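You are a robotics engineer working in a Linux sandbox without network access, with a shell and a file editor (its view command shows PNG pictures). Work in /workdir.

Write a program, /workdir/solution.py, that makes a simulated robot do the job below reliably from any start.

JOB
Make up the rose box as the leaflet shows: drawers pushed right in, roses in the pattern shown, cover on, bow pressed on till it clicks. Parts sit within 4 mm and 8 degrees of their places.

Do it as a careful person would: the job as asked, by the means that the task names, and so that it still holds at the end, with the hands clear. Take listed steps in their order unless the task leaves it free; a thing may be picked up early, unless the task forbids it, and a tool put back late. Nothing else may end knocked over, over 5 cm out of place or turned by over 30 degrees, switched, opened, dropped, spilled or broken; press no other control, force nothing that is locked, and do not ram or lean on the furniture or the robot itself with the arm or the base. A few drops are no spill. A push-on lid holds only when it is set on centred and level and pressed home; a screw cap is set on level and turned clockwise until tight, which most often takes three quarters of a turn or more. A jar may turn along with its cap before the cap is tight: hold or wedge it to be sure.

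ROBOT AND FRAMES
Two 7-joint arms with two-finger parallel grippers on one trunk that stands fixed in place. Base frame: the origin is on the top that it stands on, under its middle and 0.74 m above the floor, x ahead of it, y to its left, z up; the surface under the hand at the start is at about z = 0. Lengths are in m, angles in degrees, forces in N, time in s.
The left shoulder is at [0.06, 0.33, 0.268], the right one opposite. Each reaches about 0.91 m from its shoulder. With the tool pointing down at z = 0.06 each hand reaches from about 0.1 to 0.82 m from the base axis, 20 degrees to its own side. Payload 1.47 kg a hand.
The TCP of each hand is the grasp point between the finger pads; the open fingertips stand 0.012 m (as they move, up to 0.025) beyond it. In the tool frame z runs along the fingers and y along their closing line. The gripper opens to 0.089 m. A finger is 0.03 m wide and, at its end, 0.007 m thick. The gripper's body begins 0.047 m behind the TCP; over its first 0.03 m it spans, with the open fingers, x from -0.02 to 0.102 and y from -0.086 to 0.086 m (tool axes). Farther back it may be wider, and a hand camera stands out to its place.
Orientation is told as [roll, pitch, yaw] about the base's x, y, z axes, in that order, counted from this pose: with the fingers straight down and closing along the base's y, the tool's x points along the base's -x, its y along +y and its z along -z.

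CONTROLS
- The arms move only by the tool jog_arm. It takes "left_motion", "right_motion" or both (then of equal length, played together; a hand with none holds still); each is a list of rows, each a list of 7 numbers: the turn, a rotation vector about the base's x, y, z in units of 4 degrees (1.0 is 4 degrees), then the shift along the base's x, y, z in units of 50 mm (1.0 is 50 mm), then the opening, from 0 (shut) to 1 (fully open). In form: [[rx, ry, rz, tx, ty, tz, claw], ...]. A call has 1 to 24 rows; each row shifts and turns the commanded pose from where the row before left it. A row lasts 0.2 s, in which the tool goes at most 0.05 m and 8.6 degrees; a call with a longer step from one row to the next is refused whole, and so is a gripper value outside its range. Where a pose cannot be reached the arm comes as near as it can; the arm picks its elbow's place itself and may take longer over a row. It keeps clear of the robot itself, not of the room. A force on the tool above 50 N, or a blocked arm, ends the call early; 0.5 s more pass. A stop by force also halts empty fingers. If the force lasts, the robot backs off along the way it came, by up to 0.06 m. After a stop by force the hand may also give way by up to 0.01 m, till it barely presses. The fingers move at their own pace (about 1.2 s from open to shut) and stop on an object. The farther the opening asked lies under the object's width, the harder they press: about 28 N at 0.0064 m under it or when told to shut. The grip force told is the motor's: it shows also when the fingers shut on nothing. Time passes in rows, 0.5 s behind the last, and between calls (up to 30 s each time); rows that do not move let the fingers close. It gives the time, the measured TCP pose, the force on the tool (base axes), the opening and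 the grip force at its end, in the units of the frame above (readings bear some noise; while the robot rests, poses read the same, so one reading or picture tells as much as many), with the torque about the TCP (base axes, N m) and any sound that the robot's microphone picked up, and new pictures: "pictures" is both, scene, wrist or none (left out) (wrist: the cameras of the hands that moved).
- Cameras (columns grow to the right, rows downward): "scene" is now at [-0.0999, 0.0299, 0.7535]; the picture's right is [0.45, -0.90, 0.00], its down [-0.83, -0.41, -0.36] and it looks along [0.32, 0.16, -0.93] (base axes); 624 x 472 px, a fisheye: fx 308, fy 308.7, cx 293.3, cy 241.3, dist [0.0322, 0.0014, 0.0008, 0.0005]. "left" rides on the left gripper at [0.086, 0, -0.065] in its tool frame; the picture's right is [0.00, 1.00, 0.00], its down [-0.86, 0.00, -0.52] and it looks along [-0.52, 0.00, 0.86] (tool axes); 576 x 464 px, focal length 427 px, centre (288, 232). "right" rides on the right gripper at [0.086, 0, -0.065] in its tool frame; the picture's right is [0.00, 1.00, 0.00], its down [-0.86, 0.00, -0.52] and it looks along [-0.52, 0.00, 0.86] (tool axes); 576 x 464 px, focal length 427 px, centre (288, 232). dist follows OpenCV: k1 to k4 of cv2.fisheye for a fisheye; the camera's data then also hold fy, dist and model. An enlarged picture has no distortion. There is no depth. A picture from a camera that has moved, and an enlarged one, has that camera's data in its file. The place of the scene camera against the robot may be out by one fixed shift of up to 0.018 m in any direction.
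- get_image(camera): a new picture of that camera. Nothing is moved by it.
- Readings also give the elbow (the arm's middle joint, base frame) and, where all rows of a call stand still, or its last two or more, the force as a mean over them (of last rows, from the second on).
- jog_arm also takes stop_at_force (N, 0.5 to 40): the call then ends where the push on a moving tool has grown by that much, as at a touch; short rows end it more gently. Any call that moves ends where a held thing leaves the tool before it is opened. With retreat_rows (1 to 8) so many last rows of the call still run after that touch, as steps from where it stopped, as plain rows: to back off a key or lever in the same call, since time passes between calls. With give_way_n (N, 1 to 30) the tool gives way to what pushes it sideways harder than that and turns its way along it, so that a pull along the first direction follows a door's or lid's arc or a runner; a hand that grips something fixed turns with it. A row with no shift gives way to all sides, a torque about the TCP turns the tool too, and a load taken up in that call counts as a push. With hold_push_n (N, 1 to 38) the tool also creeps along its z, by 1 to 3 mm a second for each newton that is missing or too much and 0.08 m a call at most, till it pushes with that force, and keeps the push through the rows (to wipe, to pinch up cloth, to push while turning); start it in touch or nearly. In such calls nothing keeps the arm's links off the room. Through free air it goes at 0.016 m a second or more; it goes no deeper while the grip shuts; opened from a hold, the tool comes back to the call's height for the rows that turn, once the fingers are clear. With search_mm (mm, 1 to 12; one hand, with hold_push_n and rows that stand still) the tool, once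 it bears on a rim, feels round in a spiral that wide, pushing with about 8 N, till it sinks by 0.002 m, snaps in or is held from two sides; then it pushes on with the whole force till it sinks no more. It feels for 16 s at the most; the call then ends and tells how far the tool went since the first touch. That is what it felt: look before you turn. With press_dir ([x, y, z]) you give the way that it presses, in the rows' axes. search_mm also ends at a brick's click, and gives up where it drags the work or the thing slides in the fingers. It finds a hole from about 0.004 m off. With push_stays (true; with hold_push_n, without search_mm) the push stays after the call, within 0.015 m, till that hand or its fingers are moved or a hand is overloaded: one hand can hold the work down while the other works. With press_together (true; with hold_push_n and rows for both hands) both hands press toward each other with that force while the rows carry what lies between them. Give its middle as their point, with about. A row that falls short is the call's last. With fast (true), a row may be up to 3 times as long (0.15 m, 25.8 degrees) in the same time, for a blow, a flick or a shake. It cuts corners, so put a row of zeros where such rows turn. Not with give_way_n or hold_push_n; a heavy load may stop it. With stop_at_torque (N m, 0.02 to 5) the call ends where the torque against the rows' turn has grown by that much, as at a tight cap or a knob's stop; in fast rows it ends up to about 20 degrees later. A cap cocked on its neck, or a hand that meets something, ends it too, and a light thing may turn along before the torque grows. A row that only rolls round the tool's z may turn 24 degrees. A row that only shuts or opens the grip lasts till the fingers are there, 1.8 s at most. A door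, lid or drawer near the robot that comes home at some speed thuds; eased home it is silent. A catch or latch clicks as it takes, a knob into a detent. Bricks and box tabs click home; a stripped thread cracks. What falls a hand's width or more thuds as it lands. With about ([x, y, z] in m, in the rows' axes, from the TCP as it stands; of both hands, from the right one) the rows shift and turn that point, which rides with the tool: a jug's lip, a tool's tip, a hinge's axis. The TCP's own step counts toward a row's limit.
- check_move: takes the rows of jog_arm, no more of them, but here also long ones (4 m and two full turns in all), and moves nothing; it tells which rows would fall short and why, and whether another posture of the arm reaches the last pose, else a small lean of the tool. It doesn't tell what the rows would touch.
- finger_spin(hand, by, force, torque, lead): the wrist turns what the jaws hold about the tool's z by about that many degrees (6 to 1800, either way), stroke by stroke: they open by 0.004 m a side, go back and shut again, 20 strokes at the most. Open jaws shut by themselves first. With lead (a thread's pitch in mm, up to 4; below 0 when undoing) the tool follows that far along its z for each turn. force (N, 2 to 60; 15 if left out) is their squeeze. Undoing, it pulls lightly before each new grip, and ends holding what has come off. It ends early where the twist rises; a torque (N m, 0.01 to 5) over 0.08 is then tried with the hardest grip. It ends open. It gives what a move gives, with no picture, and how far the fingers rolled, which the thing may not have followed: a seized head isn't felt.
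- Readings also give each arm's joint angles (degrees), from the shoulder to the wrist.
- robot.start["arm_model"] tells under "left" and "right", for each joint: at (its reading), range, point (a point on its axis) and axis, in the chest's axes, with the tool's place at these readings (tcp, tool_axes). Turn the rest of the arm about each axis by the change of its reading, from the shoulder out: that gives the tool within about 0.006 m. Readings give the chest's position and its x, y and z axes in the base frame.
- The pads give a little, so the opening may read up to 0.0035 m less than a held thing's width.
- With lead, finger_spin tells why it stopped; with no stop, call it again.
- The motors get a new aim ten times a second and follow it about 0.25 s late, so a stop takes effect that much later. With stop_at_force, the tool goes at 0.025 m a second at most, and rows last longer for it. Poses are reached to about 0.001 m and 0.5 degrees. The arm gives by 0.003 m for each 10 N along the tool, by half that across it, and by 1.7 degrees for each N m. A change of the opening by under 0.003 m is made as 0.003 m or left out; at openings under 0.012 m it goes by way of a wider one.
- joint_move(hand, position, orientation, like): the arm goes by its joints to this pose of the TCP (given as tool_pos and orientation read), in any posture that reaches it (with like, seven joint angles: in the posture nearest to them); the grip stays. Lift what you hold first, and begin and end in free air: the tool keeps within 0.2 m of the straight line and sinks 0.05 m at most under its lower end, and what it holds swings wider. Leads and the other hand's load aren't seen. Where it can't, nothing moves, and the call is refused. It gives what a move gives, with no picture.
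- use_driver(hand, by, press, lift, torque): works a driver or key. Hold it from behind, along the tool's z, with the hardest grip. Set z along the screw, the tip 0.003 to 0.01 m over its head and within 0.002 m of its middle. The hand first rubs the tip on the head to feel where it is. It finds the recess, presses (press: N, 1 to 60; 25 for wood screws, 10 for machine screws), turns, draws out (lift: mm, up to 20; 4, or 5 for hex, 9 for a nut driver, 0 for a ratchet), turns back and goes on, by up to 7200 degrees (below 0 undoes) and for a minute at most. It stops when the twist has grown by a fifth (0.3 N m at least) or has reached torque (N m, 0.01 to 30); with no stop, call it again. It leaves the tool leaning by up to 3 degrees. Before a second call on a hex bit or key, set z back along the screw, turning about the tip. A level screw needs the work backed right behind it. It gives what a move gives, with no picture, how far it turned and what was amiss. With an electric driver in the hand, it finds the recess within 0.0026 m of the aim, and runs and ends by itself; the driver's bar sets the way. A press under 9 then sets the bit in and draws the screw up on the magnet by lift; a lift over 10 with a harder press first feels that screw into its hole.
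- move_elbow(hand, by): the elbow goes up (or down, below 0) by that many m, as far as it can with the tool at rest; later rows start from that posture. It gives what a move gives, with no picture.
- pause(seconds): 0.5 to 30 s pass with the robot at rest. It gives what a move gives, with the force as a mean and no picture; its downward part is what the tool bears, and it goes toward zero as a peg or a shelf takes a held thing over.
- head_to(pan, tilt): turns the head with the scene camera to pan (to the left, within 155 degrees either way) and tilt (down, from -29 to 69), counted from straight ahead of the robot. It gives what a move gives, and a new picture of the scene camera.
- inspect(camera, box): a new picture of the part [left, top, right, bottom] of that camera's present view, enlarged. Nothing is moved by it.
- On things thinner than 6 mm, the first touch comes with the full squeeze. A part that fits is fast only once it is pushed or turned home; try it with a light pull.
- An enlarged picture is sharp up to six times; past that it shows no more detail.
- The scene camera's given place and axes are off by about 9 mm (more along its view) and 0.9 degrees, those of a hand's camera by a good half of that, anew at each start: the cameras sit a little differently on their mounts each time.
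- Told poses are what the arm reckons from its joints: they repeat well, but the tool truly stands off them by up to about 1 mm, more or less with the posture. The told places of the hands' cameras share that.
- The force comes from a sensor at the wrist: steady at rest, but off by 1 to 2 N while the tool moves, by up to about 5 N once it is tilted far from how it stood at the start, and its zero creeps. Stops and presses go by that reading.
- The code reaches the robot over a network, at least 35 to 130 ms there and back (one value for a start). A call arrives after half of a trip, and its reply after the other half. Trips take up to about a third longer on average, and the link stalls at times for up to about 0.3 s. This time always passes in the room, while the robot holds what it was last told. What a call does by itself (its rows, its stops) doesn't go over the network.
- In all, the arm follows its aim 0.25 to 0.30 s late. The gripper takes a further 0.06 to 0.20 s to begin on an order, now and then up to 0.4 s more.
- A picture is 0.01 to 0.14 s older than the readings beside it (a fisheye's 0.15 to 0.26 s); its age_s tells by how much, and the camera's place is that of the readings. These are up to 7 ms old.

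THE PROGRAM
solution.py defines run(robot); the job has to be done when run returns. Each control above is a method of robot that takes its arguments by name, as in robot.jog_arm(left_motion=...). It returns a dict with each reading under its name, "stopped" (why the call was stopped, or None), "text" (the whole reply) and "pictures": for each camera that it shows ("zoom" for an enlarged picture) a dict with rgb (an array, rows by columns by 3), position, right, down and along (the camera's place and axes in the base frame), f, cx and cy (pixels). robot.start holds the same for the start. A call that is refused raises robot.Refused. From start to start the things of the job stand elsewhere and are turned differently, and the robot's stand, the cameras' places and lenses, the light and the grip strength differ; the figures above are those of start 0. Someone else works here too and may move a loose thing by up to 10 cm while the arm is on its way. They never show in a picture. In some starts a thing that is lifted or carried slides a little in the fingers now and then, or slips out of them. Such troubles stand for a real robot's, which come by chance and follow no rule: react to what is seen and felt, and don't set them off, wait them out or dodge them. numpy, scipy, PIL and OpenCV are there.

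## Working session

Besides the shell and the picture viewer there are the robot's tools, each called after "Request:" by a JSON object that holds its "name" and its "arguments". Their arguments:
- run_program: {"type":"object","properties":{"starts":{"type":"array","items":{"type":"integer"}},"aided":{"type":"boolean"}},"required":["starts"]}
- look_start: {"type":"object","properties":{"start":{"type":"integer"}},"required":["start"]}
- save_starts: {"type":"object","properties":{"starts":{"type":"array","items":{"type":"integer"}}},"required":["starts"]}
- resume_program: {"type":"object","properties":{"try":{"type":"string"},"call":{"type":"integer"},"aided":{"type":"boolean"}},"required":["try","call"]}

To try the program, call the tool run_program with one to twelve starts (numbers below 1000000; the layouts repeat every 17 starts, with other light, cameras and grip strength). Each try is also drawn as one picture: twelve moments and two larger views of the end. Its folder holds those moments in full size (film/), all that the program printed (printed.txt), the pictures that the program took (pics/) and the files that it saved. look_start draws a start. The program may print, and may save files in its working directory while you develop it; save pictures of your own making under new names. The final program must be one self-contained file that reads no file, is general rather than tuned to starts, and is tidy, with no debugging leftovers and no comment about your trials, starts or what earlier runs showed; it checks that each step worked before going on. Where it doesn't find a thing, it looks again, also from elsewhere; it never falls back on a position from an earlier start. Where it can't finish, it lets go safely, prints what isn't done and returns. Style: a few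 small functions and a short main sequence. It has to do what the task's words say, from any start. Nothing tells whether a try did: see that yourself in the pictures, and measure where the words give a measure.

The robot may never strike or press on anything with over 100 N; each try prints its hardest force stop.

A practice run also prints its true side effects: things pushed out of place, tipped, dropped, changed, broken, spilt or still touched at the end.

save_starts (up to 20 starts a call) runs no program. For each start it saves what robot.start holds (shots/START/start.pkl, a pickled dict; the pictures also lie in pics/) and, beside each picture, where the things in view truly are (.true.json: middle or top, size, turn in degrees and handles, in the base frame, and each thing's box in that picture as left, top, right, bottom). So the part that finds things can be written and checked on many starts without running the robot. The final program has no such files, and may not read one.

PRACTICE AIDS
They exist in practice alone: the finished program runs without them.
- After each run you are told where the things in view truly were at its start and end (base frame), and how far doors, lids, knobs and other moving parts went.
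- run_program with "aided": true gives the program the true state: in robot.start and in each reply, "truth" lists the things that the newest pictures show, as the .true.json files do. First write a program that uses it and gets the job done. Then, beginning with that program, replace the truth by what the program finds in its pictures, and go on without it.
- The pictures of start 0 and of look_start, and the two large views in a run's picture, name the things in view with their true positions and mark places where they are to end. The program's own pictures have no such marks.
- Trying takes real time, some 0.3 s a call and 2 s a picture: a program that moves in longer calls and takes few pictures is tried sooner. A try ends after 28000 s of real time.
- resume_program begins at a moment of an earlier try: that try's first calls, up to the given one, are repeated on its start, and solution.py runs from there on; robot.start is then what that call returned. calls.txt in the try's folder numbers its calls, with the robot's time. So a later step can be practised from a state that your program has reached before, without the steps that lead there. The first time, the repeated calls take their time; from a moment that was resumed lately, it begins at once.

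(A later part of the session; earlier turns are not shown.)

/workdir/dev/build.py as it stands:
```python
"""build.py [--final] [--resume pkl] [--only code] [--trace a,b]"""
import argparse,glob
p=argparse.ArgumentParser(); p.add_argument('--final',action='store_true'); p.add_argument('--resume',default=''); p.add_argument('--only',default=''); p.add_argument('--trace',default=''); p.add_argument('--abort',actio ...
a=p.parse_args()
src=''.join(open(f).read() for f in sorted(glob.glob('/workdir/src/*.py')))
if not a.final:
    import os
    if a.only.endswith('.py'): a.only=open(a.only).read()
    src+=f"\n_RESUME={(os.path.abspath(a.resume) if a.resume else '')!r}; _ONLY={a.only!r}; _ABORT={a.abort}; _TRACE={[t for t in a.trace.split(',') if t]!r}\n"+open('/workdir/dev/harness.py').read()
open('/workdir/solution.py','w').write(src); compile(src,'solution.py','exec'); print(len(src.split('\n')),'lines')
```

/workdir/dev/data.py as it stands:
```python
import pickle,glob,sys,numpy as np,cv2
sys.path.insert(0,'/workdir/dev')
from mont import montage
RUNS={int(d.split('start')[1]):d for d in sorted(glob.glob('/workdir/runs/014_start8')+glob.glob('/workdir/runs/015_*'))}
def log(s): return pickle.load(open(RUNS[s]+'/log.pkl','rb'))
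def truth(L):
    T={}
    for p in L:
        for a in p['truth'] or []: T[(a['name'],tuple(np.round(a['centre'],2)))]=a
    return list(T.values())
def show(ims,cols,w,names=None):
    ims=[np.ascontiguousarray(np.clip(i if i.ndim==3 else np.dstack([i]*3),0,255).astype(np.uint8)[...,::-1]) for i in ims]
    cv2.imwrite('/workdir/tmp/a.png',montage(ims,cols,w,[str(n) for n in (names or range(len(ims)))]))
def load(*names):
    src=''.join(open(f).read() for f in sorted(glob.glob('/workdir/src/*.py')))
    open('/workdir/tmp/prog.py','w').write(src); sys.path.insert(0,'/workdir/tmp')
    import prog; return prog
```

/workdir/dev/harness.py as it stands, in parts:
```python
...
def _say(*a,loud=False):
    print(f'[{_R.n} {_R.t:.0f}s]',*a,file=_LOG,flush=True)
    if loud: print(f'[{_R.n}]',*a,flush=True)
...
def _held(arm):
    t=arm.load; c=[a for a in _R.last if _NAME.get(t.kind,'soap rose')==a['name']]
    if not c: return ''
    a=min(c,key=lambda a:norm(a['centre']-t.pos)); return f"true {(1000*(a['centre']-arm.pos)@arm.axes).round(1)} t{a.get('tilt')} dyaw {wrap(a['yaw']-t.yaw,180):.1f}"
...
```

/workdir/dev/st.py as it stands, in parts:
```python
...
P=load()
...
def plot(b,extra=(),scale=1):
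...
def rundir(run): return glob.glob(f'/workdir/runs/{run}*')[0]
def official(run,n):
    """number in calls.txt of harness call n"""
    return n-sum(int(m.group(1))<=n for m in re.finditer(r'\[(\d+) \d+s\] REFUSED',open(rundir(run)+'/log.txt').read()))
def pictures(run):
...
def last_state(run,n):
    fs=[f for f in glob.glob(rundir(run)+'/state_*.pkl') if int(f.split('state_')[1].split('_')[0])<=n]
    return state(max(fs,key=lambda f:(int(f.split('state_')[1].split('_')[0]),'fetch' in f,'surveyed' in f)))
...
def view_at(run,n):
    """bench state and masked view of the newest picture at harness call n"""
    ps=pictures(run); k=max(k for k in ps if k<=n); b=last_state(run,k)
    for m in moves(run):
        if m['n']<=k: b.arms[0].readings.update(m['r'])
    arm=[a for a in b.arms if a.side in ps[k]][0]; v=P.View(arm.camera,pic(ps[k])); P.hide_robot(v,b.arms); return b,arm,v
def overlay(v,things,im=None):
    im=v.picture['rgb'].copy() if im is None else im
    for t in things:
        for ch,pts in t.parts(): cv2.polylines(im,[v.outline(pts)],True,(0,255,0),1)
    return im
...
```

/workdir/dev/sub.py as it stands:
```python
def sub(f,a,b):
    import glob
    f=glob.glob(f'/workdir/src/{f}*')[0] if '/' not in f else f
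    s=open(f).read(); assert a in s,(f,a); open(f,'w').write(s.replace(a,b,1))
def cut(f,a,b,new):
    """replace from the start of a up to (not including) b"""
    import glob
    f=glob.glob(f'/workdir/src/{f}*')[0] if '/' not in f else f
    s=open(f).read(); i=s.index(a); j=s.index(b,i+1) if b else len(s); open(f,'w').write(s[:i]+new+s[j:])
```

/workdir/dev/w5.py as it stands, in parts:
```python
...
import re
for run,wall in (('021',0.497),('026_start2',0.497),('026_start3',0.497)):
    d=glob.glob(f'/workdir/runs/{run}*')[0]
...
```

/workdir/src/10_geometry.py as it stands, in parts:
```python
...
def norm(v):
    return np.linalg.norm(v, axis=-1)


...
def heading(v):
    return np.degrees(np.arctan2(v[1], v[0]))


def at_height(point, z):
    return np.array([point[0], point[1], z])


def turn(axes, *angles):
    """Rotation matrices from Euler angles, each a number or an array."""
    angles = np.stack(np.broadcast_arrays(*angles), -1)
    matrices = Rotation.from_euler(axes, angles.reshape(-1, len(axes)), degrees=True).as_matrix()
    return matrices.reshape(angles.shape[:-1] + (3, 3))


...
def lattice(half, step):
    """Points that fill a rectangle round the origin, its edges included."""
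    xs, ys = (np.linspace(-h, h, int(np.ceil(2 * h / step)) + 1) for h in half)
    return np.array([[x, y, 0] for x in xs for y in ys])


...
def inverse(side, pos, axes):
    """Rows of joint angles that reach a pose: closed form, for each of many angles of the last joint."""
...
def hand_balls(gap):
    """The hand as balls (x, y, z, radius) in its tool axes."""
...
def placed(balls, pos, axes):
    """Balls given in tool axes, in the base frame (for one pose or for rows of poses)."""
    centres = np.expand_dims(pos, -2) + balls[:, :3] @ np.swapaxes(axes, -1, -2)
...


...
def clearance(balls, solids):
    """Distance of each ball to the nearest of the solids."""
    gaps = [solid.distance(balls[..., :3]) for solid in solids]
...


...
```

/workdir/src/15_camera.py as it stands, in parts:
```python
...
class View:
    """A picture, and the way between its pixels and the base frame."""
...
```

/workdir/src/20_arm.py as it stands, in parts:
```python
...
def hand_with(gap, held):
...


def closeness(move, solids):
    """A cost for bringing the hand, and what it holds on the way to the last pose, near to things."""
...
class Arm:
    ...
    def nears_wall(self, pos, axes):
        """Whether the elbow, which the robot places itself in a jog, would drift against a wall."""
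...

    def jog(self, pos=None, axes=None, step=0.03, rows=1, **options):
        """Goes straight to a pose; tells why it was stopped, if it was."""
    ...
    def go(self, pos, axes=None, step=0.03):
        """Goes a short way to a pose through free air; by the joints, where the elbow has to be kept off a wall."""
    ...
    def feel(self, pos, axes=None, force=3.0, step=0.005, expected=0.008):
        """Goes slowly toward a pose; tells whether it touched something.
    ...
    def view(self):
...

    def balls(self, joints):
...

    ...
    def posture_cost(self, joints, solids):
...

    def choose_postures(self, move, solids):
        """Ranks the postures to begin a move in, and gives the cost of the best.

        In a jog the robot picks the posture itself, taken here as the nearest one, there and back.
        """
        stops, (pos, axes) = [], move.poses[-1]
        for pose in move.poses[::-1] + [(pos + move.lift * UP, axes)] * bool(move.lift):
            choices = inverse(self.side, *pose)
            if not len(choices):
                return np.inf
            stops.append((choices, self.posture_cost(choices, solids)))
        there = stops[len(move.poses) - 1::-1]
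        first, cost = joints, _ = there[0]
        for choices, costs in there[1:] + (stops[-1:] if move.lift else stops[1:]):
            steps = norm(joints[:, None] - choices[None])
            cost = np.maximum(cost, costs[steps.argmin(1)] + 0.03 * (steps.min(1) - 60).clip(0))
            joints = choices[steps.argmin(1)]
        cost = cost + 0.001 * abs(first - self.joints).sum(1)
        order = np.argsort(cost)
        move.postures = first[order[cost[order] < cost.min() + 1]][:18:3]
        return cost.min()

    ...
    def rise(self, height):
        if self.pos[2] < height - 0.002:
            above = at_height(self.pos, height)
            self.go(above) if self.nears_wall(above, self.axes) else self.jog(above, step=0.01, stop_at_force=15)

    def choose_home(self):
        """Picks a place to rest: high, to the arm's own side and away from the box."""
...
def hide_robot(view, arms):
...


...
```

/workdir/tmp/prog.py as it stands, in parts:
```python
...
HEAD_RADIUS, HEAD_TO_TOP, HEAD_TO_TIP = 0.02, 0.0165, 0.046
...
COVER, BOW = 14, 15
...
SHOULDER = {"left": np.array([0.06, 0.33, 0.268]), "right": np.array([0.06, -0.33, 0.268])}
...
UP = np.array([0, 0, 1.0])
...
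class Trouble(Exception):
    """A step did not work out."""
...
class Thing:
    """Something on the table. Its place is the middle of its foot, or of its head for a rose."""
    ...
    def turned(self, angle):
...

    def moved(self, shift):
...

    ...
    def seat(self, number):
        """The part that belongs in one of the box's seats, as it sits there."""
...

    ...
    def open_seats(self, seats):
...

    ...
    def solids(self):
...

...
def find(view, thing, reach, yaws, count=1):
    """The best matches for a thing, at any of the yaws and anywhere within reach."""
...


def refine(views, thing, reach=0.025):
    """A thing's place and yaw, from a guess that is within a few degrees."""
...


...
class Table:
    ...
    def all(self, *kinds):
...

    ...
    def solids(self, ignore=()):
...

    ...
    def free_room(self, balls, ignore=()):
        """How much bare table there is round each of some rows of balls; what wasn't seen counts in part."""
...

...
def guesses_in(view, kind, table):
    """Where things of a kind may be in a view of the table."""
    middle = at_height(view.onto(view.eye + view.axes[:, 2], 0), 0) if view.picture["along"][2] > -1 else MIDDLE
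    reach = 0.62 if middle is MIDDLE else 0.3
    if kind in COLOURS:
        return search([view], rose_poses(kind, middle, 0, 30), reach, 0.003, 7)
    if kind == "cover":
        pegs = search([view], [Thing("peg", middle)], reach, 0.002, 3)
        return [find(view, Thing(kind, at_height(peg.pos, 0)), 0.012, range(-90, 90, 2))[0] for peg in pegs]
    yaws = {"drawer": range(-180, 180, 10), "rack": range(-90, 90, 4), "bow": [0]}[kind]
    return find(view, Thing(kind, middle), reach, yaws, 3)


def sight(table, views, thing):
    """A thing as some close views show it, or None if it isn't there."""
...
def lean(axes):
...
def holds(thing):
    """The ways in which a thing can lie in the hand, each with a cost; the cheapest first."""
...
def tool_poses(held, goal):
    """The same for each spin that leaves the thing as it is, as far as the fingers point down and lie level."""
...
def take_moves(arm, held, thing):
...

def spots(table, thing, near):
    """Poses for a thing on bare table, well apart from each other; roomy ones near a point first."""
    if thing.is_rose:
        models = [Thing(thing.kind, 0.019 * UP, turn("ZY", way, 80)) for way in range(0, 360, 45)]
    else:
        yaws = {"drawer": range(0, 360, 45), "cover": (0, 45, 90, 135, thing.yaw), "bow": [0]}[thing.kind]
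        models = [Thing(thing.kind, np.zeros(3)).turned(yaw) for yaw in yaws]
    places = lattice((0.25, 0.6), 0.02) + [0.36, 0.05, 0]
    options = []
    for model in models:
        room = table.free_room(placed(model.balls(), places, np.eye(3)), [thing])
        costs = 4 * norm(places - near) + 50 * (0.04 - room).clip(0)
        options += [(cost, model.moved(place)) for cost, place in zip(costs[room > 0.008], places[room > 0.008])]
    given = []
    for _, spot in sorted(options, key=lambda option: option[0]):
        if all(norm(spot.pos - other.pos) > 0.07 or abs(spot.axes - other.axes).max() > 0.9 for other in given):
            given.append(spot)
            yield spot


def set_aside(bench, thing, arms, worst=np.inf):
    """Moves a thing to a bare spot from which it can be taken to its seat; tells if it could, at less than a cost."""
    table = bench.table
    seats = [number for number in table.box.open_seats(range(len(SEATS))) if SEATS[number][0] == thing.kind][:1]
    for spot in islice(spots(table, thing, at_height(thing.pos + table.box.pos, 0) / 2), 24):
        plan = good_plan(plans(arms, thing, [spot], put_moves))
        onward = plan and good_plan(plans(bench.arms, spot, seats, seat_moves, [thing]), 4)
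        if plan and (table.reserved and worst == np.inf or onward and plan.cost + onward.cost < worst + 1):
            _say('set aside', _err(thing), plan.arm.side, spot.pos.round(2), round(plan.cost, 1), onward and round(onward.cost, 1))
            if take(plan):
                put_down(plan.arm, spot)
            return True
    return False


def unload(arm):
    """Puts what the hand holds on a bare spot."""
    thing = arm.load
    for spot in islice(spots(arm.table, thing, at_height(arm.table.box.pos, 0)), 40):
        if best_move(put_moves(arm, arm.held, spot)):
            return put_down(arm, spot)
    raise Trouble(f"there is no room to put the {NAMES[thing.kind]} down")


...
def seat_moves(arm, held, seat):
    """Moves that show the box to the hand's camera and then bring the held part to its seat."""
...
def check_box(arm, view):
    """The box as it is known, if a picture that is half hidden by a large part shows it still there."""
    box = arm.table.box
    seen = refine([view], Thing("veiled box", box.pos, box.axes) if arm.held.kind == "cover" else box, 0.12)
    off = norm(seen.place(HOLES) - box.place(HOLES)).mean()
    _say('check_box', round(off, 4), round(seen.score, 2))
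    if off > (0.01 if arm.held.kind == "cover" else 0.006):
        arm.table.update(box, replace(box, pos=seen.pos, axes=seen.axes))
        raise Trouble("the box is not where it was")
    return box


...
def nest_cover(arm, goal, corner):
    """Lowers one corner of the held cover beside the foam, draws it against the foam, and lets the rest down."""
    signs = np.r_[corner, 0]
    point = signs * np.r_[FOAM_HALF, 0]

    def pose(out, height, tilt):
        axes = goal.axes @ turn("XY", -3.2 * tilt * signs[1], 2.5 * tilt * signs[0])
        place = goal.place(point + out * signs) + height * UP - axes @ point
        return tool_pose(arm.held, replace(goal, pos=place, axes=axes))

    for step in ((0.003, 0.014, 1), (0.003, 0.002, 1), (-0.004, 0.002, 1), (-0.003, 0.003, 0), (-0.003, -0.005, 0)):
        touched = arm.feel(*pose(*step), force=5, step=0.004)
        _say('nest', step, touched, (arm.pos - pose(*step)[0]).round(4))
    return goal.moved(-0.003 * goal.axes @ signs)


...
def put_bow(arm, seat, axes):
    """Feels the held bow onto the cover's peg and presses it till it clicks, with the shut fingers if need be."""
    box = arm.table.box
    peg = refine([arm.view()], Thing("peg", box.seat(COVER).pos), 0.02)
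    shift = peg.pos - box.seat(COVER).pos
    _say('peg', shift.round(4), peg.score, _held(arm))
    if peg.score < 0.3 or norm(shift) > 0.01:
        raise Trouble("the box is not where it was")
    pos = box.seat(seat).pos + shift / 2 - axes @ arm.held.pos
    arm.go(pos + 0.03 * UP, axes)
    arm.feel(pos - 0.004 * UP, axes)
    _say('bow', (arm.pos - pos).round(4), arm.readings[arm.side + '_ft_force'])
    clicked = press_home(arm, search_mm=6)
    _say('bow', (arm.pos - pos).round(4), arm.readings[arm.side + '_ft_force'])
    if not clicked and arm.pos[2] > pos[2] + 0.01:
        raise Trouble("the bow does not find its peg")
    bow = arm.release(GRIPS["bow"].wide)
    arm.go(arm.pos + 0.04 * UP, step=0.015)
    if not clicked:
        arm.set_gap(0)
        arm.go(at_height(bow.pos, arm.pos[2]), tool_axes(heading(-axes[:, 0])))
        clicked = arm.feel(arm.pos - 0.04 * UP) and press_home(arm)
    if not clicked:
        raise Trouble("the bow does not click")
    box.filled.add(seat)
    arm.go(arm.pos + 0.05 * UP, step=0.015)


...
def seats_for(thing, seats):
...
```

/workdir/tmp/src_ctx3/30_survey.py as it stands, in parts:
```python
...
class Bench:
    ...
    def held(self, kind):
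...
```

```bash
cd /workdir && cat > dev/ed.py <<'E'
from sub import *
cut('20','        stops, (pos, axes) = [], move.poses[-1]','            steps = norm(joints[:, None]','''        stops, (pos, axes) = [], move.poses[-1]
        for pose in [(pos + move.lift * UP, axes)] * bool(move.lift) + move.poses[::-1]:
            choices = inverse(self.side, *pose)
            if not len(choices):
                return np.inf
            stops.insert(0, (choices, self.posture_cost(choices, solids)))
        first, cost = joints, _ = stops[0]
        for choices, costs in stops[1:] + ([] if move.lift else stops[-2::-1]):
''')
sub('20','''            above = at_height(self.pos, height)
            self.go(above) if self.nears_wall(above, self.axes) else self.jog(above, step=0.01, stop_at_force=15)''',
'''            above = at_height(self.pos, height)
            if self.nears_wall(above, self.axes):
                return self.go(above)
            self.jog(above, step=0.01, stop_at_force=15)''')
cut('40','def spots(','def set_aside','''def resting_poses(thing, upright=False):
    """How a thing can rest on the table, at the origin. A rose lies; stood upright, it may fall over."""
    if thing.is_rose:
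        return [Thing(thing.kind, HEAD_TO_TIP * UP)] * upright + [
            Thing(thing.kind, 0.019 * UP, turn("ZY", way, 80)) for way in range(0, 360, 45)]
    yaws = {"drawer": range(0, 360, 45), "cover": (0, 45, 90, 135, thing.yaw), "bow": [0]}[thing.kind]
    return [Thing(thing.kind, np.zeros(3)).turned(yaw) for yaw in yaws]


def spots(table, thing, models, near):
    """Poses for a thing on bare table, well apart from each other; roomy ones near a point first."""
    places = lattice((0.25, 0.6), 0.02) + [0.36, 0.05, 0]
    options = []
    for model in models:
        room = table.free_room(placed(model.balls(), places, np.eye(3)), [thing])
        costs = 4 * norm(places - near) + 50 * (0.04 - room).clip(0) + 3 * (room < 0.008)
        options += [(cost, model.moved(place)) for cost, place in zip(costs[room > 0.003], places[room > 0.003])]
    given = []
    for _, spot in sorted(options, key=lambda option: option[0]):
        if all(norm(spot.pos - other.pos) > 0.07 or abs(spot.axes - other.axes).max() > 0.9 for other in given):
            given.append(spot)
            yield spot


''')
sub('40','islice(spots(table, thing, at_height(thing.pos + table.box.pos, 0) / 2), 24)','islice(spots(table, thing, resting_poses(thing), at_height(thing.pos + table.box.pos, 0) / 2), 24)')
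sub('40','''    for spot in islice(spots(arm.table, thing, at_height(arm.table.box.pos, 0)), 40):''',
'''    models = [model for model in resting_poses(thing, upright=True) if tool_poses(arm.held, model)]
    for spot in islice(spots(arm.table, thing, models, at_height(arm.table.box.pos, 0)), 60):''')
sub('30','''    yaws = {"drawer": range(-180, 180, 10), "rack": range(-90, 90, 4), "bow": [0]}[kind]
    return find(view, Thing(kind, middle), reach, yaws, 3)''','''    yaws = {"drawer": range(-180, 180, 10), "rack": range(-90, 90, 4), "bow": [0]}[kind]
    on_top = find(view, table.box.seat(BOW), 0.08, yaws) if kind == "bow" and COVER in table.box.filled else []
    return on_top + find(view, Thing(kind, middle), reach, yaws, 3)''')
cut('50','    peg = refine([arm.view()]','    arm.go(pos + 0.03 * UP','''    cover = sight(arm.table, [arm.view()], box.seat(COVER))
    _say('peg', cover and (cover.pos - box.seat(COVER).pos).round(4), cover and cover.score, _held(arm))
    if not cover or norm(cover.pos - box.seat(COVER).pos) > 0.01:
        raise Trouble("the box is not where it was")
    pos = box.seat(seat).pos + (cover.pos - box.seat(COVER).pos) / 2 - axes @ arm.held.pos
''')
E
cd dev && python3 ed.py && grep -h "peg " ../runs/02[5-8]*/log.txt | cut -c1-120; cat > j4.py <<'E'
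from st import *
for run in ('028_start1','028_start5','026_start2'):
    n=int(re.findall(r'\[(\d+) \d+s\] peg',open(rundir(run)+'/log.txt').read())[-1])
    b,arm,v=view_at(run,n); c=b.table.box.seat(14)
    arm.held=P.holds(P.Thing('bow',np.zeros(3)))[0][1]; v=P.View(arm.camera,v.picture); P.hide_robot(v,b.arms)
    peg=P.refine([v],P.Thing('peg',c.pos)); s=P.refine([v],P.replace(c,pos=peg.pos),0.003); r=P.refine([v],c)
    print(run,(peg.pos-c.pos).round(4),round(peg.score,2),(s.pos-c.pos).round(4),round(s.score,2),(r.pos-c.pos).round(4),round(r.score,2))
    globals().setdefault('ims',[]).append(overlay(v,[s]))
show(ims,3,400)
E
python3 j4.py
```

```text
[454 645s] peg [-0.0001  0.0022  0.    ] 0.9944100975990295
[797 1039s] peg [0.002 0.001 0.   ] 0.9959471225738525 
[472 744s] peg [-0.0009 -0.0015  0.    ] 0.9769219756126404 
[492 747s] peg [ 0.0009 -0.0004  0.    ] 0.9749258160591125 
028_start1 [-0.0009 -0.0015  0.    ] 0.98 [-0.0005 -0.0014  0.    ] 0.26 [-0.0005 -0.0014  0.    ] 0.25
028_start5 [ 0.0009 -0.0004  0.    ] 0.97 [0.0009 0.0001 0.    ] 0.16 [0.0009 0.     0.    ] 0.16
026_start2 [0.002 0.001 0.   ] 1.0 [ 0.0016 -0.0004  0.    ] 0.21 [ 0.0016 -0.0004  0.    ] 0.21
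```

View /workdir/tmp/a.png

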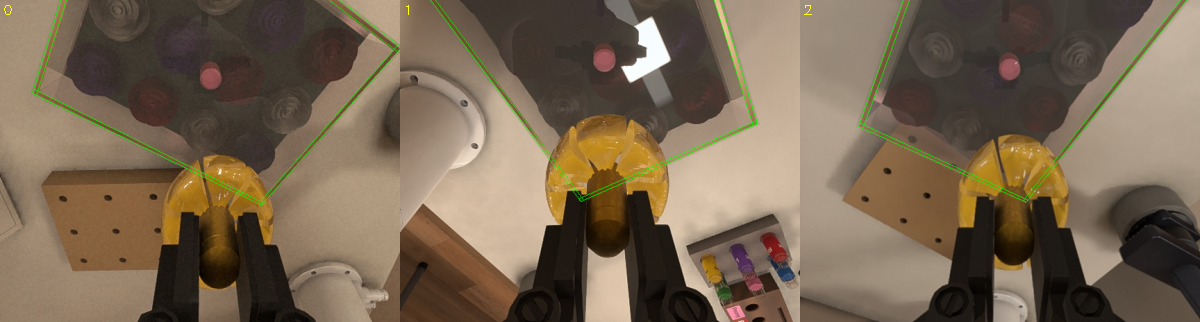

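```bash
cd /workdir && cat > dev/ed.py <<'E'
from sub import *
cut('50','    box = arm.table.box\n    cover = sight(','    arm.go(pos + 0.03 * UP','''    box, view = arm.table.box, arm.view()
    peg = refine([view], Thing("peg", box.seat(COVER).pos), 0.02)
    seen = peg if peg.score > 0.5 else refine([view], box.seat(COVER), 0.02)
    shift = seen.pos - box.seat(COVER).pos
    _say('peg', shift.round(4), peg.score, _held(arm))
    if seen.score < 0.1 or norm(shift) > 0.01:
        raise Trouble("the box is not where it was")
    pos = box.seat(seat).pos + shift / 2 - axes @ arm.held.pos
''')
sub('50','''        touched = arm.feel(*pose(*step), force=5, step=0.004)
        _say('nest', step, touched, (arm.pos''','''        arm.feel(*pose(*step), force=5, step=0.004)
        _say('nest', step, (arm.pos''')
sub('/workdir/dev/build.py',"if not a.final:","if a.final: src=''.join(l for l in src.splitlines(True) if not l.lstrip().startswith('_say(')); assert '_say' not in src and '_err' not in src\nif not a.final:")
E
cd dev && python3 ed.py && cd .. && python3 dev/build.py --final && python3 dev/build.py --abort
```

```text
1943 lines
2076 lines
```

Request:
{"name": "run_program", "arguments": {"starts": [0,9,4,6], "aided": true}}

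```text
start 0: the program ran to its end; ended at 861 s after 509 calls; force stops 0; side effects: none; picture: runs/029_start0/film.png
truly, at the start (base frame, m): rose box middle [0.251, -0.096, 0.037], turned 9.0 degrees; soap drawer middle [0.429, -0.133, 0.015], turned -175.0 degrees; soap drawer middle [0.508, -0.317, 0.015], turned -174.0 degrees; soap rose middle [0.392, 0.299, 0.031], turned 35.0 degrees; soap rose middle [0.34, 0.134, 0.038], turned -95.0 degrees; soap rose middle [0.335, 0.076, 0.038], turned -95.0 degrees; soap rose middle [0.288, 0.197, 0.038], turned -95.0 degrees; soap rose middle [0.283, 0.14, 0.038], turned -95.0 degrees; soap rose middle [0.277, 0.082, 0.038], turned -95.0 degrees; soap rose middle [0.225, 0.145, 0.038], turned -95.0 degrees; soap rose middle [0.219, 0.087, 0.038], turned -95.0 degrees; soap rose middle [0.306, 0.283, 0.031], turned -19.0 degrees; soap rose middle [0.167, 0.15, 0.038], turned -95.0 degrees; soap rose middle [0.162, 0.093, 0.038], turned -95.0 degrees; clear cover middle [0.302, -0.296, 0.037], turned -1.0 degrees; dotted bow middle [0.438, 0.062, 0.015], turned 39.0 degrees
truly, at the end (base frame, m): rose box middle [0.253, -0.093, 0.037], turned 15.0 degrees; soap rose middle [0.312, -0.026, 0.078], turned 36.0 degrees; soap rose middle [0.181, -0.113, 0.078], turned -126.0 degrees; soap rose middle [0.194, -0.161, 0.078], turned -124.0 degrees; soap rose middle [0.277, -0.087, 0.078], turned -33.0 degrees; soap rose middle [0.216, -0.052, 0.078], turned -109.0 degrees; soap rose middle [0.264, -0.039, 0.078], turned -110.0 degrees; soap rose middle [0.239, 0.381, 0.016], turned -13.0 degrees; soap rose middle [0.326, -0.074, 0.078], turned -95.0 degrees; soap rose middle [0.23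, -0.1, 0.078], turned -62.0 degrees; soap rose middle [0.168, -0.065, 0.078], turned -19.0 degrees; soap rose middle [0.29, -0.134, 0.078], turned -82.0 degrees; soap rose middle [0.339, -0.122, 0.078], turned -141.0 degrees; clear cover middle [0.11, -0.551, 0.037], turned -91.0 degrees; dotted bow middle [0.438, 0.062, 0.015], turned 39.0 degrees; tester bar middle [0.3, -0.715, 0.017], turned -90.0 degrees
Looking again: a drawer is not where it was.
Looking again: the red rose is out of reach.
Looking again: the red rose is out of reach.
Looking again: the red rose is out of reach.
Looking again: the red rose is out of reach.
Looking again: the red rose is out of reach.
Not done: front row, cover, bow.
[509] END real 745s cpu 115s

start 9: the program ran to its end; ended at 1062 s after 674 calls; force stops 0; side effects: none; picture: runs/029_start9/film.png
truly, at the start (base frame, m): rose box middle [0.286, -0.088, 0.037], turned 84.0 degrees; soap drawer middle [0.458, -0.119, 0.015], turned -171.0 degrees; soap drawer middle [0.551, -0.321, 0.015], turned 100.0 degrees; soap rose middle [0.486, 0.287, 0.031], turned 158.0 degrees; soap rose middle [0.517, 0.165, 0.031], turned -137.0 degrees; soap rose middle [0.422, 0.095, 0.038], turned -90.0 degrees; soap rose middle [0.378, 0.279, 0.031], turned 10.0 degrees; soap rose middle [0.364, 0.153, 0.038], turned -90.0 degrees; soap rose middle [0.364, 0.095, 0.038], turned -90.0 degrees; soap rose middle [0.283, 0.334, 0.031], turned -121.0 degrees; soap rose middle [0.306, 0.153, 0.038], turned -90.0 degrees; soap rose middle [0.306, 0.095, 0.038], turned -90.0 degrees; soap rose middle [0.116, 0.207, 0.031], turned 33.0 degrees; soap rose middle [0.248, 0.153, 0.038], turned -90.0 degrees; soap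 rose middle [0.248, 0.095, 0.038], turned -90.0 degrees; clear cover middle [0.335, -0.303, 0.037], turned 0.0 degrees
truly, at the end (base frame, m): rose box middle [0.272, -0.087, 0.037], turned 85.0 degrees; soap rose middle [0.275, -0.062, 0.078], turned -146.0 degrees; soap rose middle [0.38, 0.052, 0.016], turned -118.0 degrees; soap rose middle [0.328, -0.017, 0.078], turned -96.0 degrees; soap rose middle [0.215, -0.157, 0.078], turned 4.0 degrees; soap rose middle [0.279, -0.012, 0.078], turned -96.0 degrees; soap rose middle [0.314, -0.167, 0.078], turned -82.0 degrees; soap rose middle [0.319, -0.117, 0.078], turned 10.0 degrees; soap rose middle [0.265, -0.161, 0.078], turned -96.0 degrees; soap rose middle [0.27, -0.111, 0.078], turned -96.0 degrees; soap rose middle [0.23, -0.008, 0.078], turned -18.0 degrees; soap rose middle [0.22, -0.108, 0.078], turned -96.0 degrees; soap rose middle [0.224, -0.058, 0.078], turned -80.0 degrees; clear cover middle [0.335, -0.303, 0.037], turned 0.0 degrees; dotted bow middle [0.152, 0.091, 0.015], turned -80.0 degrees; tester bar middle [0.3, -0.715, 0.017], turned -90.0 degrees
Looking again: a drawer is not where it was.
Looking again: there is no way to a red rose.
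Looking again: the left hand has lost hold of the red.
Looking again: a red rose is not where it was.
Looking again: a white rose is not where it was.
Looking again: the left hand has lost hold of the white.
Looking again: the white rose is out of reach.
Looking again: the white rose is out of reach.
Looking again: the white rose is out of reach.
Not done: front row, cover, bow.
[674] END real 847s cpu 129s

start 4: the program ran to its end; ended at 395 s after 234 calls; force stops 0; side effects: none; picture: runs/029_start4/film.png
truly, at the start (base frame, m): rose box middle [0.319, 0.126, 0.037], turned -98.0 degrees; soap drawer middle [0.459, 0.078, 0.015], turned 178.0 degrees; soap drawer middle [0.517, -0.13, 0.015], turned 159.0 degrees; soap rose middle [0.464, 0.407, 0.038], turned -91.0 degrees; soap rose middle [0.464, 0.349, 0.038], turned -91.0 degrees; soap rose middle [0.463, 0.291, 0.038], turned -91.0 degrees; soap rose middle [0.472, 0.472, 0.031], turned -3.0 degrees; soap rose middle [0.406, 0.35, 0.038], turned -91.0 degrees; soap rose middle [0.405, 0.292, 0.038], turned -91.0 degrees; soap rose middle [0.346, 0.474, 0.031], turned 82.0 degrees; soap rose middle [0.348, 0.35, 0.038], turned -91.0 degrees; soap rose middle [0.347, 0.292, 0.038], turned -91.0 degrees; soap rose middle [0.153, 0.176, 0.031], turned -2.0 degrees; clear cover middle [0.309, -0.101, 0.037], turned -5.0 degrees; dotted bow middle [0.48, 0.215, 0.015], turned -90.0 degrees; rose carrier middle [0.377, 0.35, 0.017], turned -91.0 degrees
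truly, at the end (base frame, m): rose box middle [0.319, 0.126, 0.037], turned -98.0 degrees; soap drawer middle [0.459, 0.078, 0.015], turned 178.0 degrees; soap drawer middle [0.517, -0.13, 0.015], turned 159.0 degrees; soap rose middle [0.464, 0.407, 0.038], turned -91.0 degrees; soap rose middle [0.464, 0.349, 0.038], turned -91.0 degrees; soap rose middle [0.463, 0.291, 0.038], turned -91.0 degrees; soap rose middle [0.472, 0.472, 0.031], turned -3.0 degrees; soap rose middle [0.406, 0.35, 0.038], turned -91.0 degrees; soap rose middle [0.405, 0.292, 0.038], turned -91.0 degrees; soap rose middle [0.346, 0.474, 0.031], turned 82.0 degrees; soap rose middle [0.348, 0.35, 0.038], turned -91.0 degrees; soap rose middle [0.347, 0.292, 0.038], turned -91.0 degrees; soap rose middle [0.168, 0.36, 0.031], turned -172.0 degrees; soap rose middle [0.153, 0.176, 0.031], turned -2.0 degrees; clear cover middle [0.309, -0.101, 0.037], turned -5.0 degrees; dotted bow middle [0.48, 0.215, 0.015], turned -90.0 degrees
Looking again: the drawer can't be got out of the way.
Looking again: the drawer can't be got out of the way.
Looking again: the drawer can't be got out of the way.
Looking again: the drawer can't be got out of the way.
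Looking again: the drawer can't be got out of the way.
Not done: drawers, back row, middle row, front row, cover, bow.
[234] END real 340s cpu 96s

start 6: the program ran to its end; ended at 445 s after 269 calls; force stops 0; side effects: none; picture: runs/029_start6/film.png
truly, at the start (base frame, m): rose box middle [0.256, -0.053, 0.037], turned -93.0 degrees; soap drawer middle [0.43, -0.129, 0.015], turned -170.0 degrees; soap drawer middle [0.607, -0.296, 0.015], turned 141.0 degrees; soap rose middle [0.529, 0.236, 0.034], turned 149.0 degrees; soap rose middle [0.436, 0.163, 0.038], turned -87.0 degrees; soap rose middle [0.439, 0.105, 0.038], turned -87.0 degrees; soap rose middle [0.482, 0.311, 0.031], turned -17.0 degrees; soap rose middle [0.378, 0.16, 0.038], turned -87.0 degrees; soap rose middle [0.381, 0.103, 0.038], turned -87.0 degrees; soap rose middle [0.308, 0.4, 0.016], turned 3.0 degrees; soap rose middle [0.32, 0.158, 0.038], turned -87.0 degrees; soap rose middle [0.323, 0.1, 0.038], turned -87.0 degrees; soap rose middle [0.117, 0.226, 0.031], turned 178.0 degrees; soap rose middle [0.262, 0.155, 0.038], turned -87.0 degrees; soap rose middle [0.265, 0.097, 0.038], turned -87.0 degrees; clear cover middle [0.291, -0.309, 0.037], turned -1.0 degrees
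truly, at the end (base frame, m): rose box middle [0.308, -0.051, 0.037], turned -92.0 degrees; soap drawer middle [0.43, -0.129, 0.015], turned -170.0 degrees; soap drawer middle [0.269, -0.098, 0.019], turned -92.0 degrees; soap rose middle [0.53, 0.234, 0.031], turned 153.0 degrees; soap rose middle [0.436, 0.163, 0.038], turned -87.0 degrees; soap rose middle [0.439, 0.105, 0.038], turned -87.0 degrees; soap rose middle [0.482, 0.311, 0.031], turned -17.0 degrees; soap rose middle [0.378, 0.16, 0.038], turned -87.0 degrees; soap rose middle [0.381, 0.103, 0.038], turned -87.0 degrees; soap rose middle [0.308, 0.4, 0.016], turned 3.0 degrees; soap rose middle [0.32, 0.158, 0.038], turned -87.0 degrees; soap rose middle [0.323, 0.1, 0.038], turned -87.0 degrees; soap rose middle [0.117, 0.226, 0.031], turned 178.0 degrees; soap rose middle [0.262, 0.155, 0.038], turned -87.0 degrees; soap rose middle [0.265, 0.097, 0.038], turned -87.0 degrees; clear cover middle [0.291, -0.309, 0.037], turned -1.0 degrees
Looking again: the drawer is out of reach.
Looking again: the drawer is out of reach.
Looking again: the drawer is out of reach.
Looking again: the drawer is out of reach.
Looking again: the drawer is out of reach.
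Not done: drawers, back row, middle row, front row, cover, bow.
[269] END real 377s cpu 76s
```

```bash
cd /workdir && cat > dev/why.py <<'E'
from st import *
def explain(move,ignore):
    t=move.arm.table; solids=t.solids(ignore)
    if not all(P.norm(pos - P.SHOULDER[move.arm.side]) < 0.88 for pos,_ in move.poses): return np.inf,'far'
    c=P.closeness(move,solids)
    if c+move.cost>=P.WORST_COST:
        hands=[P.hand_with(move.gap, move.held)] * max(len(move.poses) - 1, 1) + [P.hand_balls(move.gap)]
        balls=np.concatenate([P.placed(h,*p) for h,p in zip(hands,move.poses)])
        obs={'table':(balls[:,2]-balls[:,3]+0.003).min(),'wall':P.clearance(balls,t.walls).min(),'stand':P.clearance(balls,P.STAND).min()}
        for th in t.things:
            if th not in ignore: obs[th.kind]=min(obs.get(th.kind,1),P.clearance(balls,th.solids()).min())
        k=min(obs,key=obs.get); return np.inf,(k if obs[k]<0.003 else 'clutter')
    for i,p in enumerate(move.poses):
        q=P.inverse(move.arm.side,*p)
        if not len(q): return np.inf,f'ik{i}'
        if not np.isfinite(move.arm.posture_cost(q,solids).min()):
            return np.inf,f'links{i}'+('W' if np.isfinite(move.arm.posture_cost(q,[s for s in solids if s not in t.walls]).min()) else '')
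    pc=move.arm.choose_postures(move,solids)
    return move.cost+c+pc,('ok' if move.cost+c+pc<P.WORST_COST else 'drift' if not np.isfinite(pc) else 'dear')
from collections import Counter
def summary(moves,ignore):
    r=[explain(m,ignore) for m in moves]
    return (round(min(x[0] for x in r),1),dict(Counter(x[1] for x in r))) if r else None
def why(b,th,seats=None):
    seats=seats or P.seats_for(th,b.table.box.open_seats(range(16)))[:1]
    for arm in b.arms:
        for c,held in P.holds(th):
            tk=summary(P.take_moves(arm,held,th),[th])
            if tk and list(tk[1])!=['far']: print(arm.side[0],round(c,2),'tiltInHand',round(180-P.lean(held.axes)*-1-360+360) if 0 else round(np.degrees(np.arctan2(held.axes[0,2],-held.axes[2,2]))),'take',tk,'seat',summary([m for s in seats for m in P.seat_moves(arm,held,s)],[th]))
if __name__=='__main__':
    run,n=sys.argv[1].split(':'); b=last_state(run,int(n)); xy=np.array(eval(sys.argv[2]))
    th=min(b.table.things,key=lambda t:P.norm(t.pos[:2]-xy)); print(th.kind,th.pos.round(3),round(th.tilt),round(P.heading(th.axes[:,2 if th.is_rose else 0])))
    why(b,th)
E
cd dev; python3 why.py 029_start0:509 0.235,0.368; python3 why.py 029_start9:674 0.38,0.052;  python3 why.py 029_start6:269 0.43,-0.129; python3 - <<'E'
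from st import *
bs=[last_state(r,n) for r,n in (('029_start0',509),('029_start9',674),('029_start4',234),('029_start6',269))]
show([plot(b,b.table.reserved[3:]) for b in bs],2,620)
E
```

```text
red [0.235 0.368 0.019] 80 -104
r 0.4 tiltInHand -20 take (inf, {'ik0': 1}) seat (np.float64(0.9), {'links2': 1, 'ik2': 3, 'ok': 20})
r 0.6 tiltInHand -30 take (inf, {'links1': 1}) seat (np.float64(0.9), {'ik1': 4, 'box': 6, 'ok': 13, 'links2': 1})
r 0.8 tiltInHand -40 take (inf, {'links0': 1}) seat (np.float64(1.0), {'ik1': 1, 'stand': 2, 'box': 10, 'ik2': 2, 'ok': 9})
r 1.0 tiltInHand -50 take (inf, {'links0': 1}) seat None
r 1.0 tiltInHand 20 take (inf, {'table': 1}) seat (np.float64(0.7), {'ok': 21, 'ik2': 3})
r 1.2 tiltInHand -60 take (inf, {'links0': 1}) seat None
r 1.2 tiltInHand 30 take (inf, {'rack': 1}) seat (np.float64(0.7), {'ok': 13, 'box': 6, 'links2': 1, 'ik1': 4})
r 1.4 tiltInHand 40 take (inf, {'rack': 1}) seat (np.float64(1.0), {'ok': 9, 'box': 10, 'ik2': 2, 'ik1': 1, 'stand': 2})
r 1.4 tiltInHand -70 take (inf, {'links1': 1}) seat None
r 1.6 tiltInHand -80 take (inf, {'wall': 1}) seat None
r 1.6 tiltInHand 50 take (inf, {'links1': 1}) seat None
r 1.8 tiltInHand 60 take (inf, {'links1': 1}) seat None
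r 1.8 tiltInHand -90 take (inf, {'wall': 1}) seat None
r 2.0 tiltInHand -100 take (inf, {'wall': 1}) seat None
r 2.0 tiltInHand 70 take (inf, {'links1': 1}) seat None
r 2.2 tiltInHand -110 take (inf, {'wall': 1}) seat None
r 2.2 tiltInHand 80 take (inf, {'links1': 1}) seat None
r 2.4 tiltInHand -120 take (inf, {'wall': 1}) seat None
r 2.4 tiltInHand 90 take (inf, {'ik0': 1}) seat None
r 2.6 tiltInHand -130 take (inf, {'wall': 1}) seat None
r 2.6 tiltInHand 100 take (inf, {'wall': 1}) seat None
r 2.8 tiltInHand -140 take (inf, {'wall': 1}) seat None
r 2.8 tiltInHand 110 take (inf, {'wall': 1}) seat None
r 3.0 tiltInHand 120 take (inf, {'wall': 1}) seat None
r 3.2 tiltInHand 130 take (inf, {'wall': 1}) seat None
r 3.4 tiltInHand 140 take (inf, {'wall': 1}) seat None
l 0.4 tiltInHand -20 take (np.float64(inf), {'drift': 1}) seat (np.float64(0.9), {'ok': 24})
l 0.6 tiltInHand -30 take (inf, {'links1W': 1}) seat (np.float64(0.9), {'ok': 15, 'links1': 2, 'links2': 1, 'box': 6})
l 0.8 tiltInHand -40 take (inf, {'links0W': 1}) seat (np.float64(1.0), {'links1': 1, 'stand': 2, 'box': 10, 'ok': 11})
l 1.0 tiltInHand -50 take (inf, {'links0W': 1}) seat None
l 1.0 tiltInHand 20 take (inf, {'table': 1}) seat (np.float64(0.9), {'ok': 24})
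l 1.2 tiltInHand -60 take (inf, {'links0W': 1}) seat None
l 1.2 tiltInHand 30 take (inf, {'rack': 1}) seat (np.float64(1.0), {'ok': 15, 'box': 6, 'links1': 2, 'links2': 1})
l 1.4 tiltInHand 40 take (inf, {'rack': 1}) seat (np.float64(1.1), {'ok': 11, 'box': 10, 'links1': 1, 'stand': 2})
l 1.4 tiltInHand -70 take (inf, {'links0W': 1}) seat None
l 1.6 tiltInHand -80 take (inf, {'wall': 1}) seat None
l 1.6 tiltInHand 50 take (inf, {'ik1': 1}) seat None
l 1.8 tiltInHand 60 take (inf, {'ik1': 1}) seat None
l 1.8 tiltInHand -90 take (inf, {'wall': 1}) seat None
l 2.0 tiltInHand -100 take (inf, {'wall': 1}) seat None
l 2.0 tiltInHand 70 take (inf, {'ik1': 1}) seat None
l 2.2 tiltInHand -110 take (inf, {'wall': 1}) seat None
l 2.2 tiltInHand 80 take (inf, {'ik1': 1}) seat None
l 2.4 tiltInHand -120 take (inf, {'wall': 1}) seat None
l 2.4 tiltInHand 90 take (inf, {'links2W': 1}) seat None
l 2.6 tiltInHand -130 take (inf, {'wall': 1}) seat None
l 2.6 tiltInHand 100 take (inf, {'wall': 1}) seat None
l 2.8 tiltInHand -140 take (inf, {'wall': 1}) seat None
l 2.8 tiltInHand 110 take (inf, {'wall': 1}) seat None
l 3.0 tiltInHand 120 take (inf, {'wall': 1}) seat None
l 3.2 tiltInHand 130 take (inf, {'wall': 1}) seat None
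l 3.4 tiltInHand 140 take (inf, {'wall': 1}) seat None
white [0.394 0.047 0.019] 80 -20
r 0.4 tiltInHand -20 take (inf, {'leaflet': 1}) seat (np.float64(0.5), {'ok': 24})
r 0.6 tiltInHand -30 take (inf, {'rack': 1}) seat (np.float64(0.6), {'ok': 18, 'box': 6})
r 0.8 tiltInHand -40 take (inf, {'rack': 1}) seat (np.float64(0.8), {'ok': 14, 'box': 10})
r 1.0 tiltInHand -50 take (inf, {'rack': 1}) seat None
r 1.0 tiltInHand 20 take (inf, {'leaflet': 1}) seat (np.float64(0.6), {'ok': 24})
r 1.2 tiltInHand -60 take (inf, {'rack': 1}) seat None
r 1.2 tiltInHand 30 take (inf, {'rack': 1}) seat (np.float64(0.7), {'ok': 18, 'box': 6})
r 1.4 tiltInHand 40 take (inf, {'rack': 1}) seat (np.float64(1.0), {'ok': 14, 'box': 10})
r 1.4 tiltInHand -70 take (inf, {'rack': 1}) seat None
r 1.6 tiltInHand -80 take (inf, {'rack': 1}) seat None
r 1.6 tiltInHand 50 take (inf, {'rack': 1}) seat None
r 1.8 tiltInHand 60 take (inf, {'rack': 1}) seat None
r 1.8 tiltInHand -90 take (inf, {'rack': 1}) seat None
r 2.0 tiltInHand -100 take (inf, {'rack': 1}) seat None
r 2.0 tiltInHand 70 take (inf, {'rack': 1}) seat None
r 2.2 tiltInHand -110 take (inf, {'rack': 1}) seat None
r 2.2 tiltInHand 80 take (inf, {'rack': 1}) seat None
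r 2.4 tiltInHand -120 take (inf, {'box': 1}) seat None
r 2.4 tiltInHand 90 take (inf, {'rack': 1}) seat None
r 2.6 tiltInHand -130 take (inf, {'rack': 1}) seat None
r 2.6 tiltInHand 100 take (inf, {'rack': 1}) seat None
r 2.8 tiltInHand -140 take (inf, {'rack': 1}) seat None
r 2.8 tiltInHand 110 take (inf, {'rack': 1}) seat None
r 3.0 tiltInHand 120 take (inf, {'box': 1}) seat None
r 3.2 tiltInHand 130 take (inf, {'rack': 1}) seat None
r 3.4 tiltInHand 140 take (inf, {'rack': 1}) seat None
l 0.4 tiltInHand -20 take (inf, {'leaflet': 1}) seat (np.float64(0.8), {'ok': 24})
l 0.6 tiltInHand -30 take (inf, {'rack': 1}) seat (np.float64(1.1), {'ok': 18, 'box': 6})
l 0.8 tiltInHand -40 take (inf, {'rack': 1}) seat (np.float64(1.8), {'ok': 14, 'box': 10})
l 1.0 tiltInHand -50 take (inf, {'rack': 1}) seat None
l 1.0 tiltInHand 20 take (inf, {'leaflet': 1}) seat (np.float64(0.7), {'ok': 24})
l 1.2 tiltInHand -60 take (inf, {'rack': 1}) seat None
l 1.2 tiltInHand 30 take (inf, {'rack': 1}) seat (np.float64(0.9), {'ok': 18, 'box': 6})
l 1.4 tiltInHand 40 take (inf, {'rack': 1}) seat (np.float64(1.3), {'drift': 1, 'ok': 13, 'box': 10})
l 1.4 tiltInHand -70 take (inf, {'rack': 1}) seat None
l 1.6 tiltInHand -80 take (inf, {'rack': 1}) seat None
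l 1.6 tiltInHand 50 take (inf, {'rack': 1}) seat None
l 1.8 tiltInHand 60 take (inf, {'rack': 1}) seat None
l 1.8 tiltInHand -90 take (inf, {'rack': 1}) seat None
l 2.0 tiltInHand -100 take (inf, {'rack': 1}) seat None
l 2.0 tiltInHand 70 take (inf, {'rack': 1}) seat None
l 2.2 tiltInHand -110 take (inf, {'rack': 1}) seat None
l 2.2 tiltInHand 80 take (inf, {'rack': 1}) seat None
l 2.4 tiltInHand -120 take (inf, {'box': 1}) seat None
l 2.4 tiltInHand 90 take (inf, {'rack': 1}) seat None
l 2.6 tiltInHand -130 take (inf, {'rack': 1}) seat None
l 2.6 tiltInHand 100 take (inf, {'rack': 1}) seat None
l 2.8 tiltInHand -140 take (inf, {'rack': 1}) seat None
l 2.8 tiltInHand 110 take (inf, {'rack': 1}) seat None
l 3.0 tiltInHand 120 take (inf, {'box': 1}) seat None
l 3.2 tiltInHand 130 take (inf, {'rack': 1}) seat None
l 3.4 tiltInHand 140 take (inf, {'rack': 1}) seat None
drawer [ 0.431 -0.135  0.   ] 0 -169
r 0.0 tiltInHand 0 take (inf, {'box': 1}) seat (np.float64(1.6), {'ok': 1})
r 0.0 tiltInHand 0 take (inf, {'box': 1}) seat (inf, {'stand': 1})
r 0.72 tiltInHand -12 take (inf, {'box': 1}) seat (np.float64(2.0), {'ok': 1})
r 0.72 tiltInHand 12 take (inf, {'box': 1}) seat (inf, {'links1': 1})
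r 0.72 tiltInHand -12 take (inf, {'box': 1}) seat (inf, {'stand': 1})
r 0.72 tiltInHand 12 take (inf, {'box': 1}) seat (np.float64(1.6), {'ok': 1})
r 1.44 tiltInHand -24 take (inf, {'box': 1}) seat (inf, {'box': 1})
r 1.44 tiltInHand 24 take (inf, {'box': 1}) seat (inf, {'stand': 1})
r 1.44 tiltInHand -24 take (inf, {'box': 1}) seat (inf, {'stand': 1})
r 1.44 tiltInHand 24 take (inf, {'box': 1}) seat (inf, {'box': 1})
l 0.0 tiltInHand 0 take (inf, {'box': 1}) seat (np.float64(1.1), {'ok': 1})
l 0.0 tiltInHand 0 take (inf, {'box': 1}) seat (inf, {'stand': 1})
l 0.72 tiltInHand -12 take (inf, {'box': 1}) seat (np.float64(1.9), {'ok': 1})
l 0.72 tiltInHand 12 take (inf, {'box': 1}) seat (inf, {'links1': 1})
l 0.72 tiltInHand -12 take (inf, {'box': 1}) seat (inf, {'stand': 1})
l 0.72 tiltInHand 12 take (inf, {'box': 1}) seat (np.float64(1.9), {'ok': 1})
l 1.44 tiltInHand -24 take (inf, {'box': 1}) seat (inf, {'box': 1})
l 1.44 tiltInHand 24 take (inf, {'box': 1}) seat (inf, {'stand': 1})
l 1.44 tiltInHand -24 take (inf, {'box': 1}) seat (inf, {'stand': 1})
l 1.44 tiltInHand 24 take (inf, {'box': 1}) seat (inf, {'box': 1})
```

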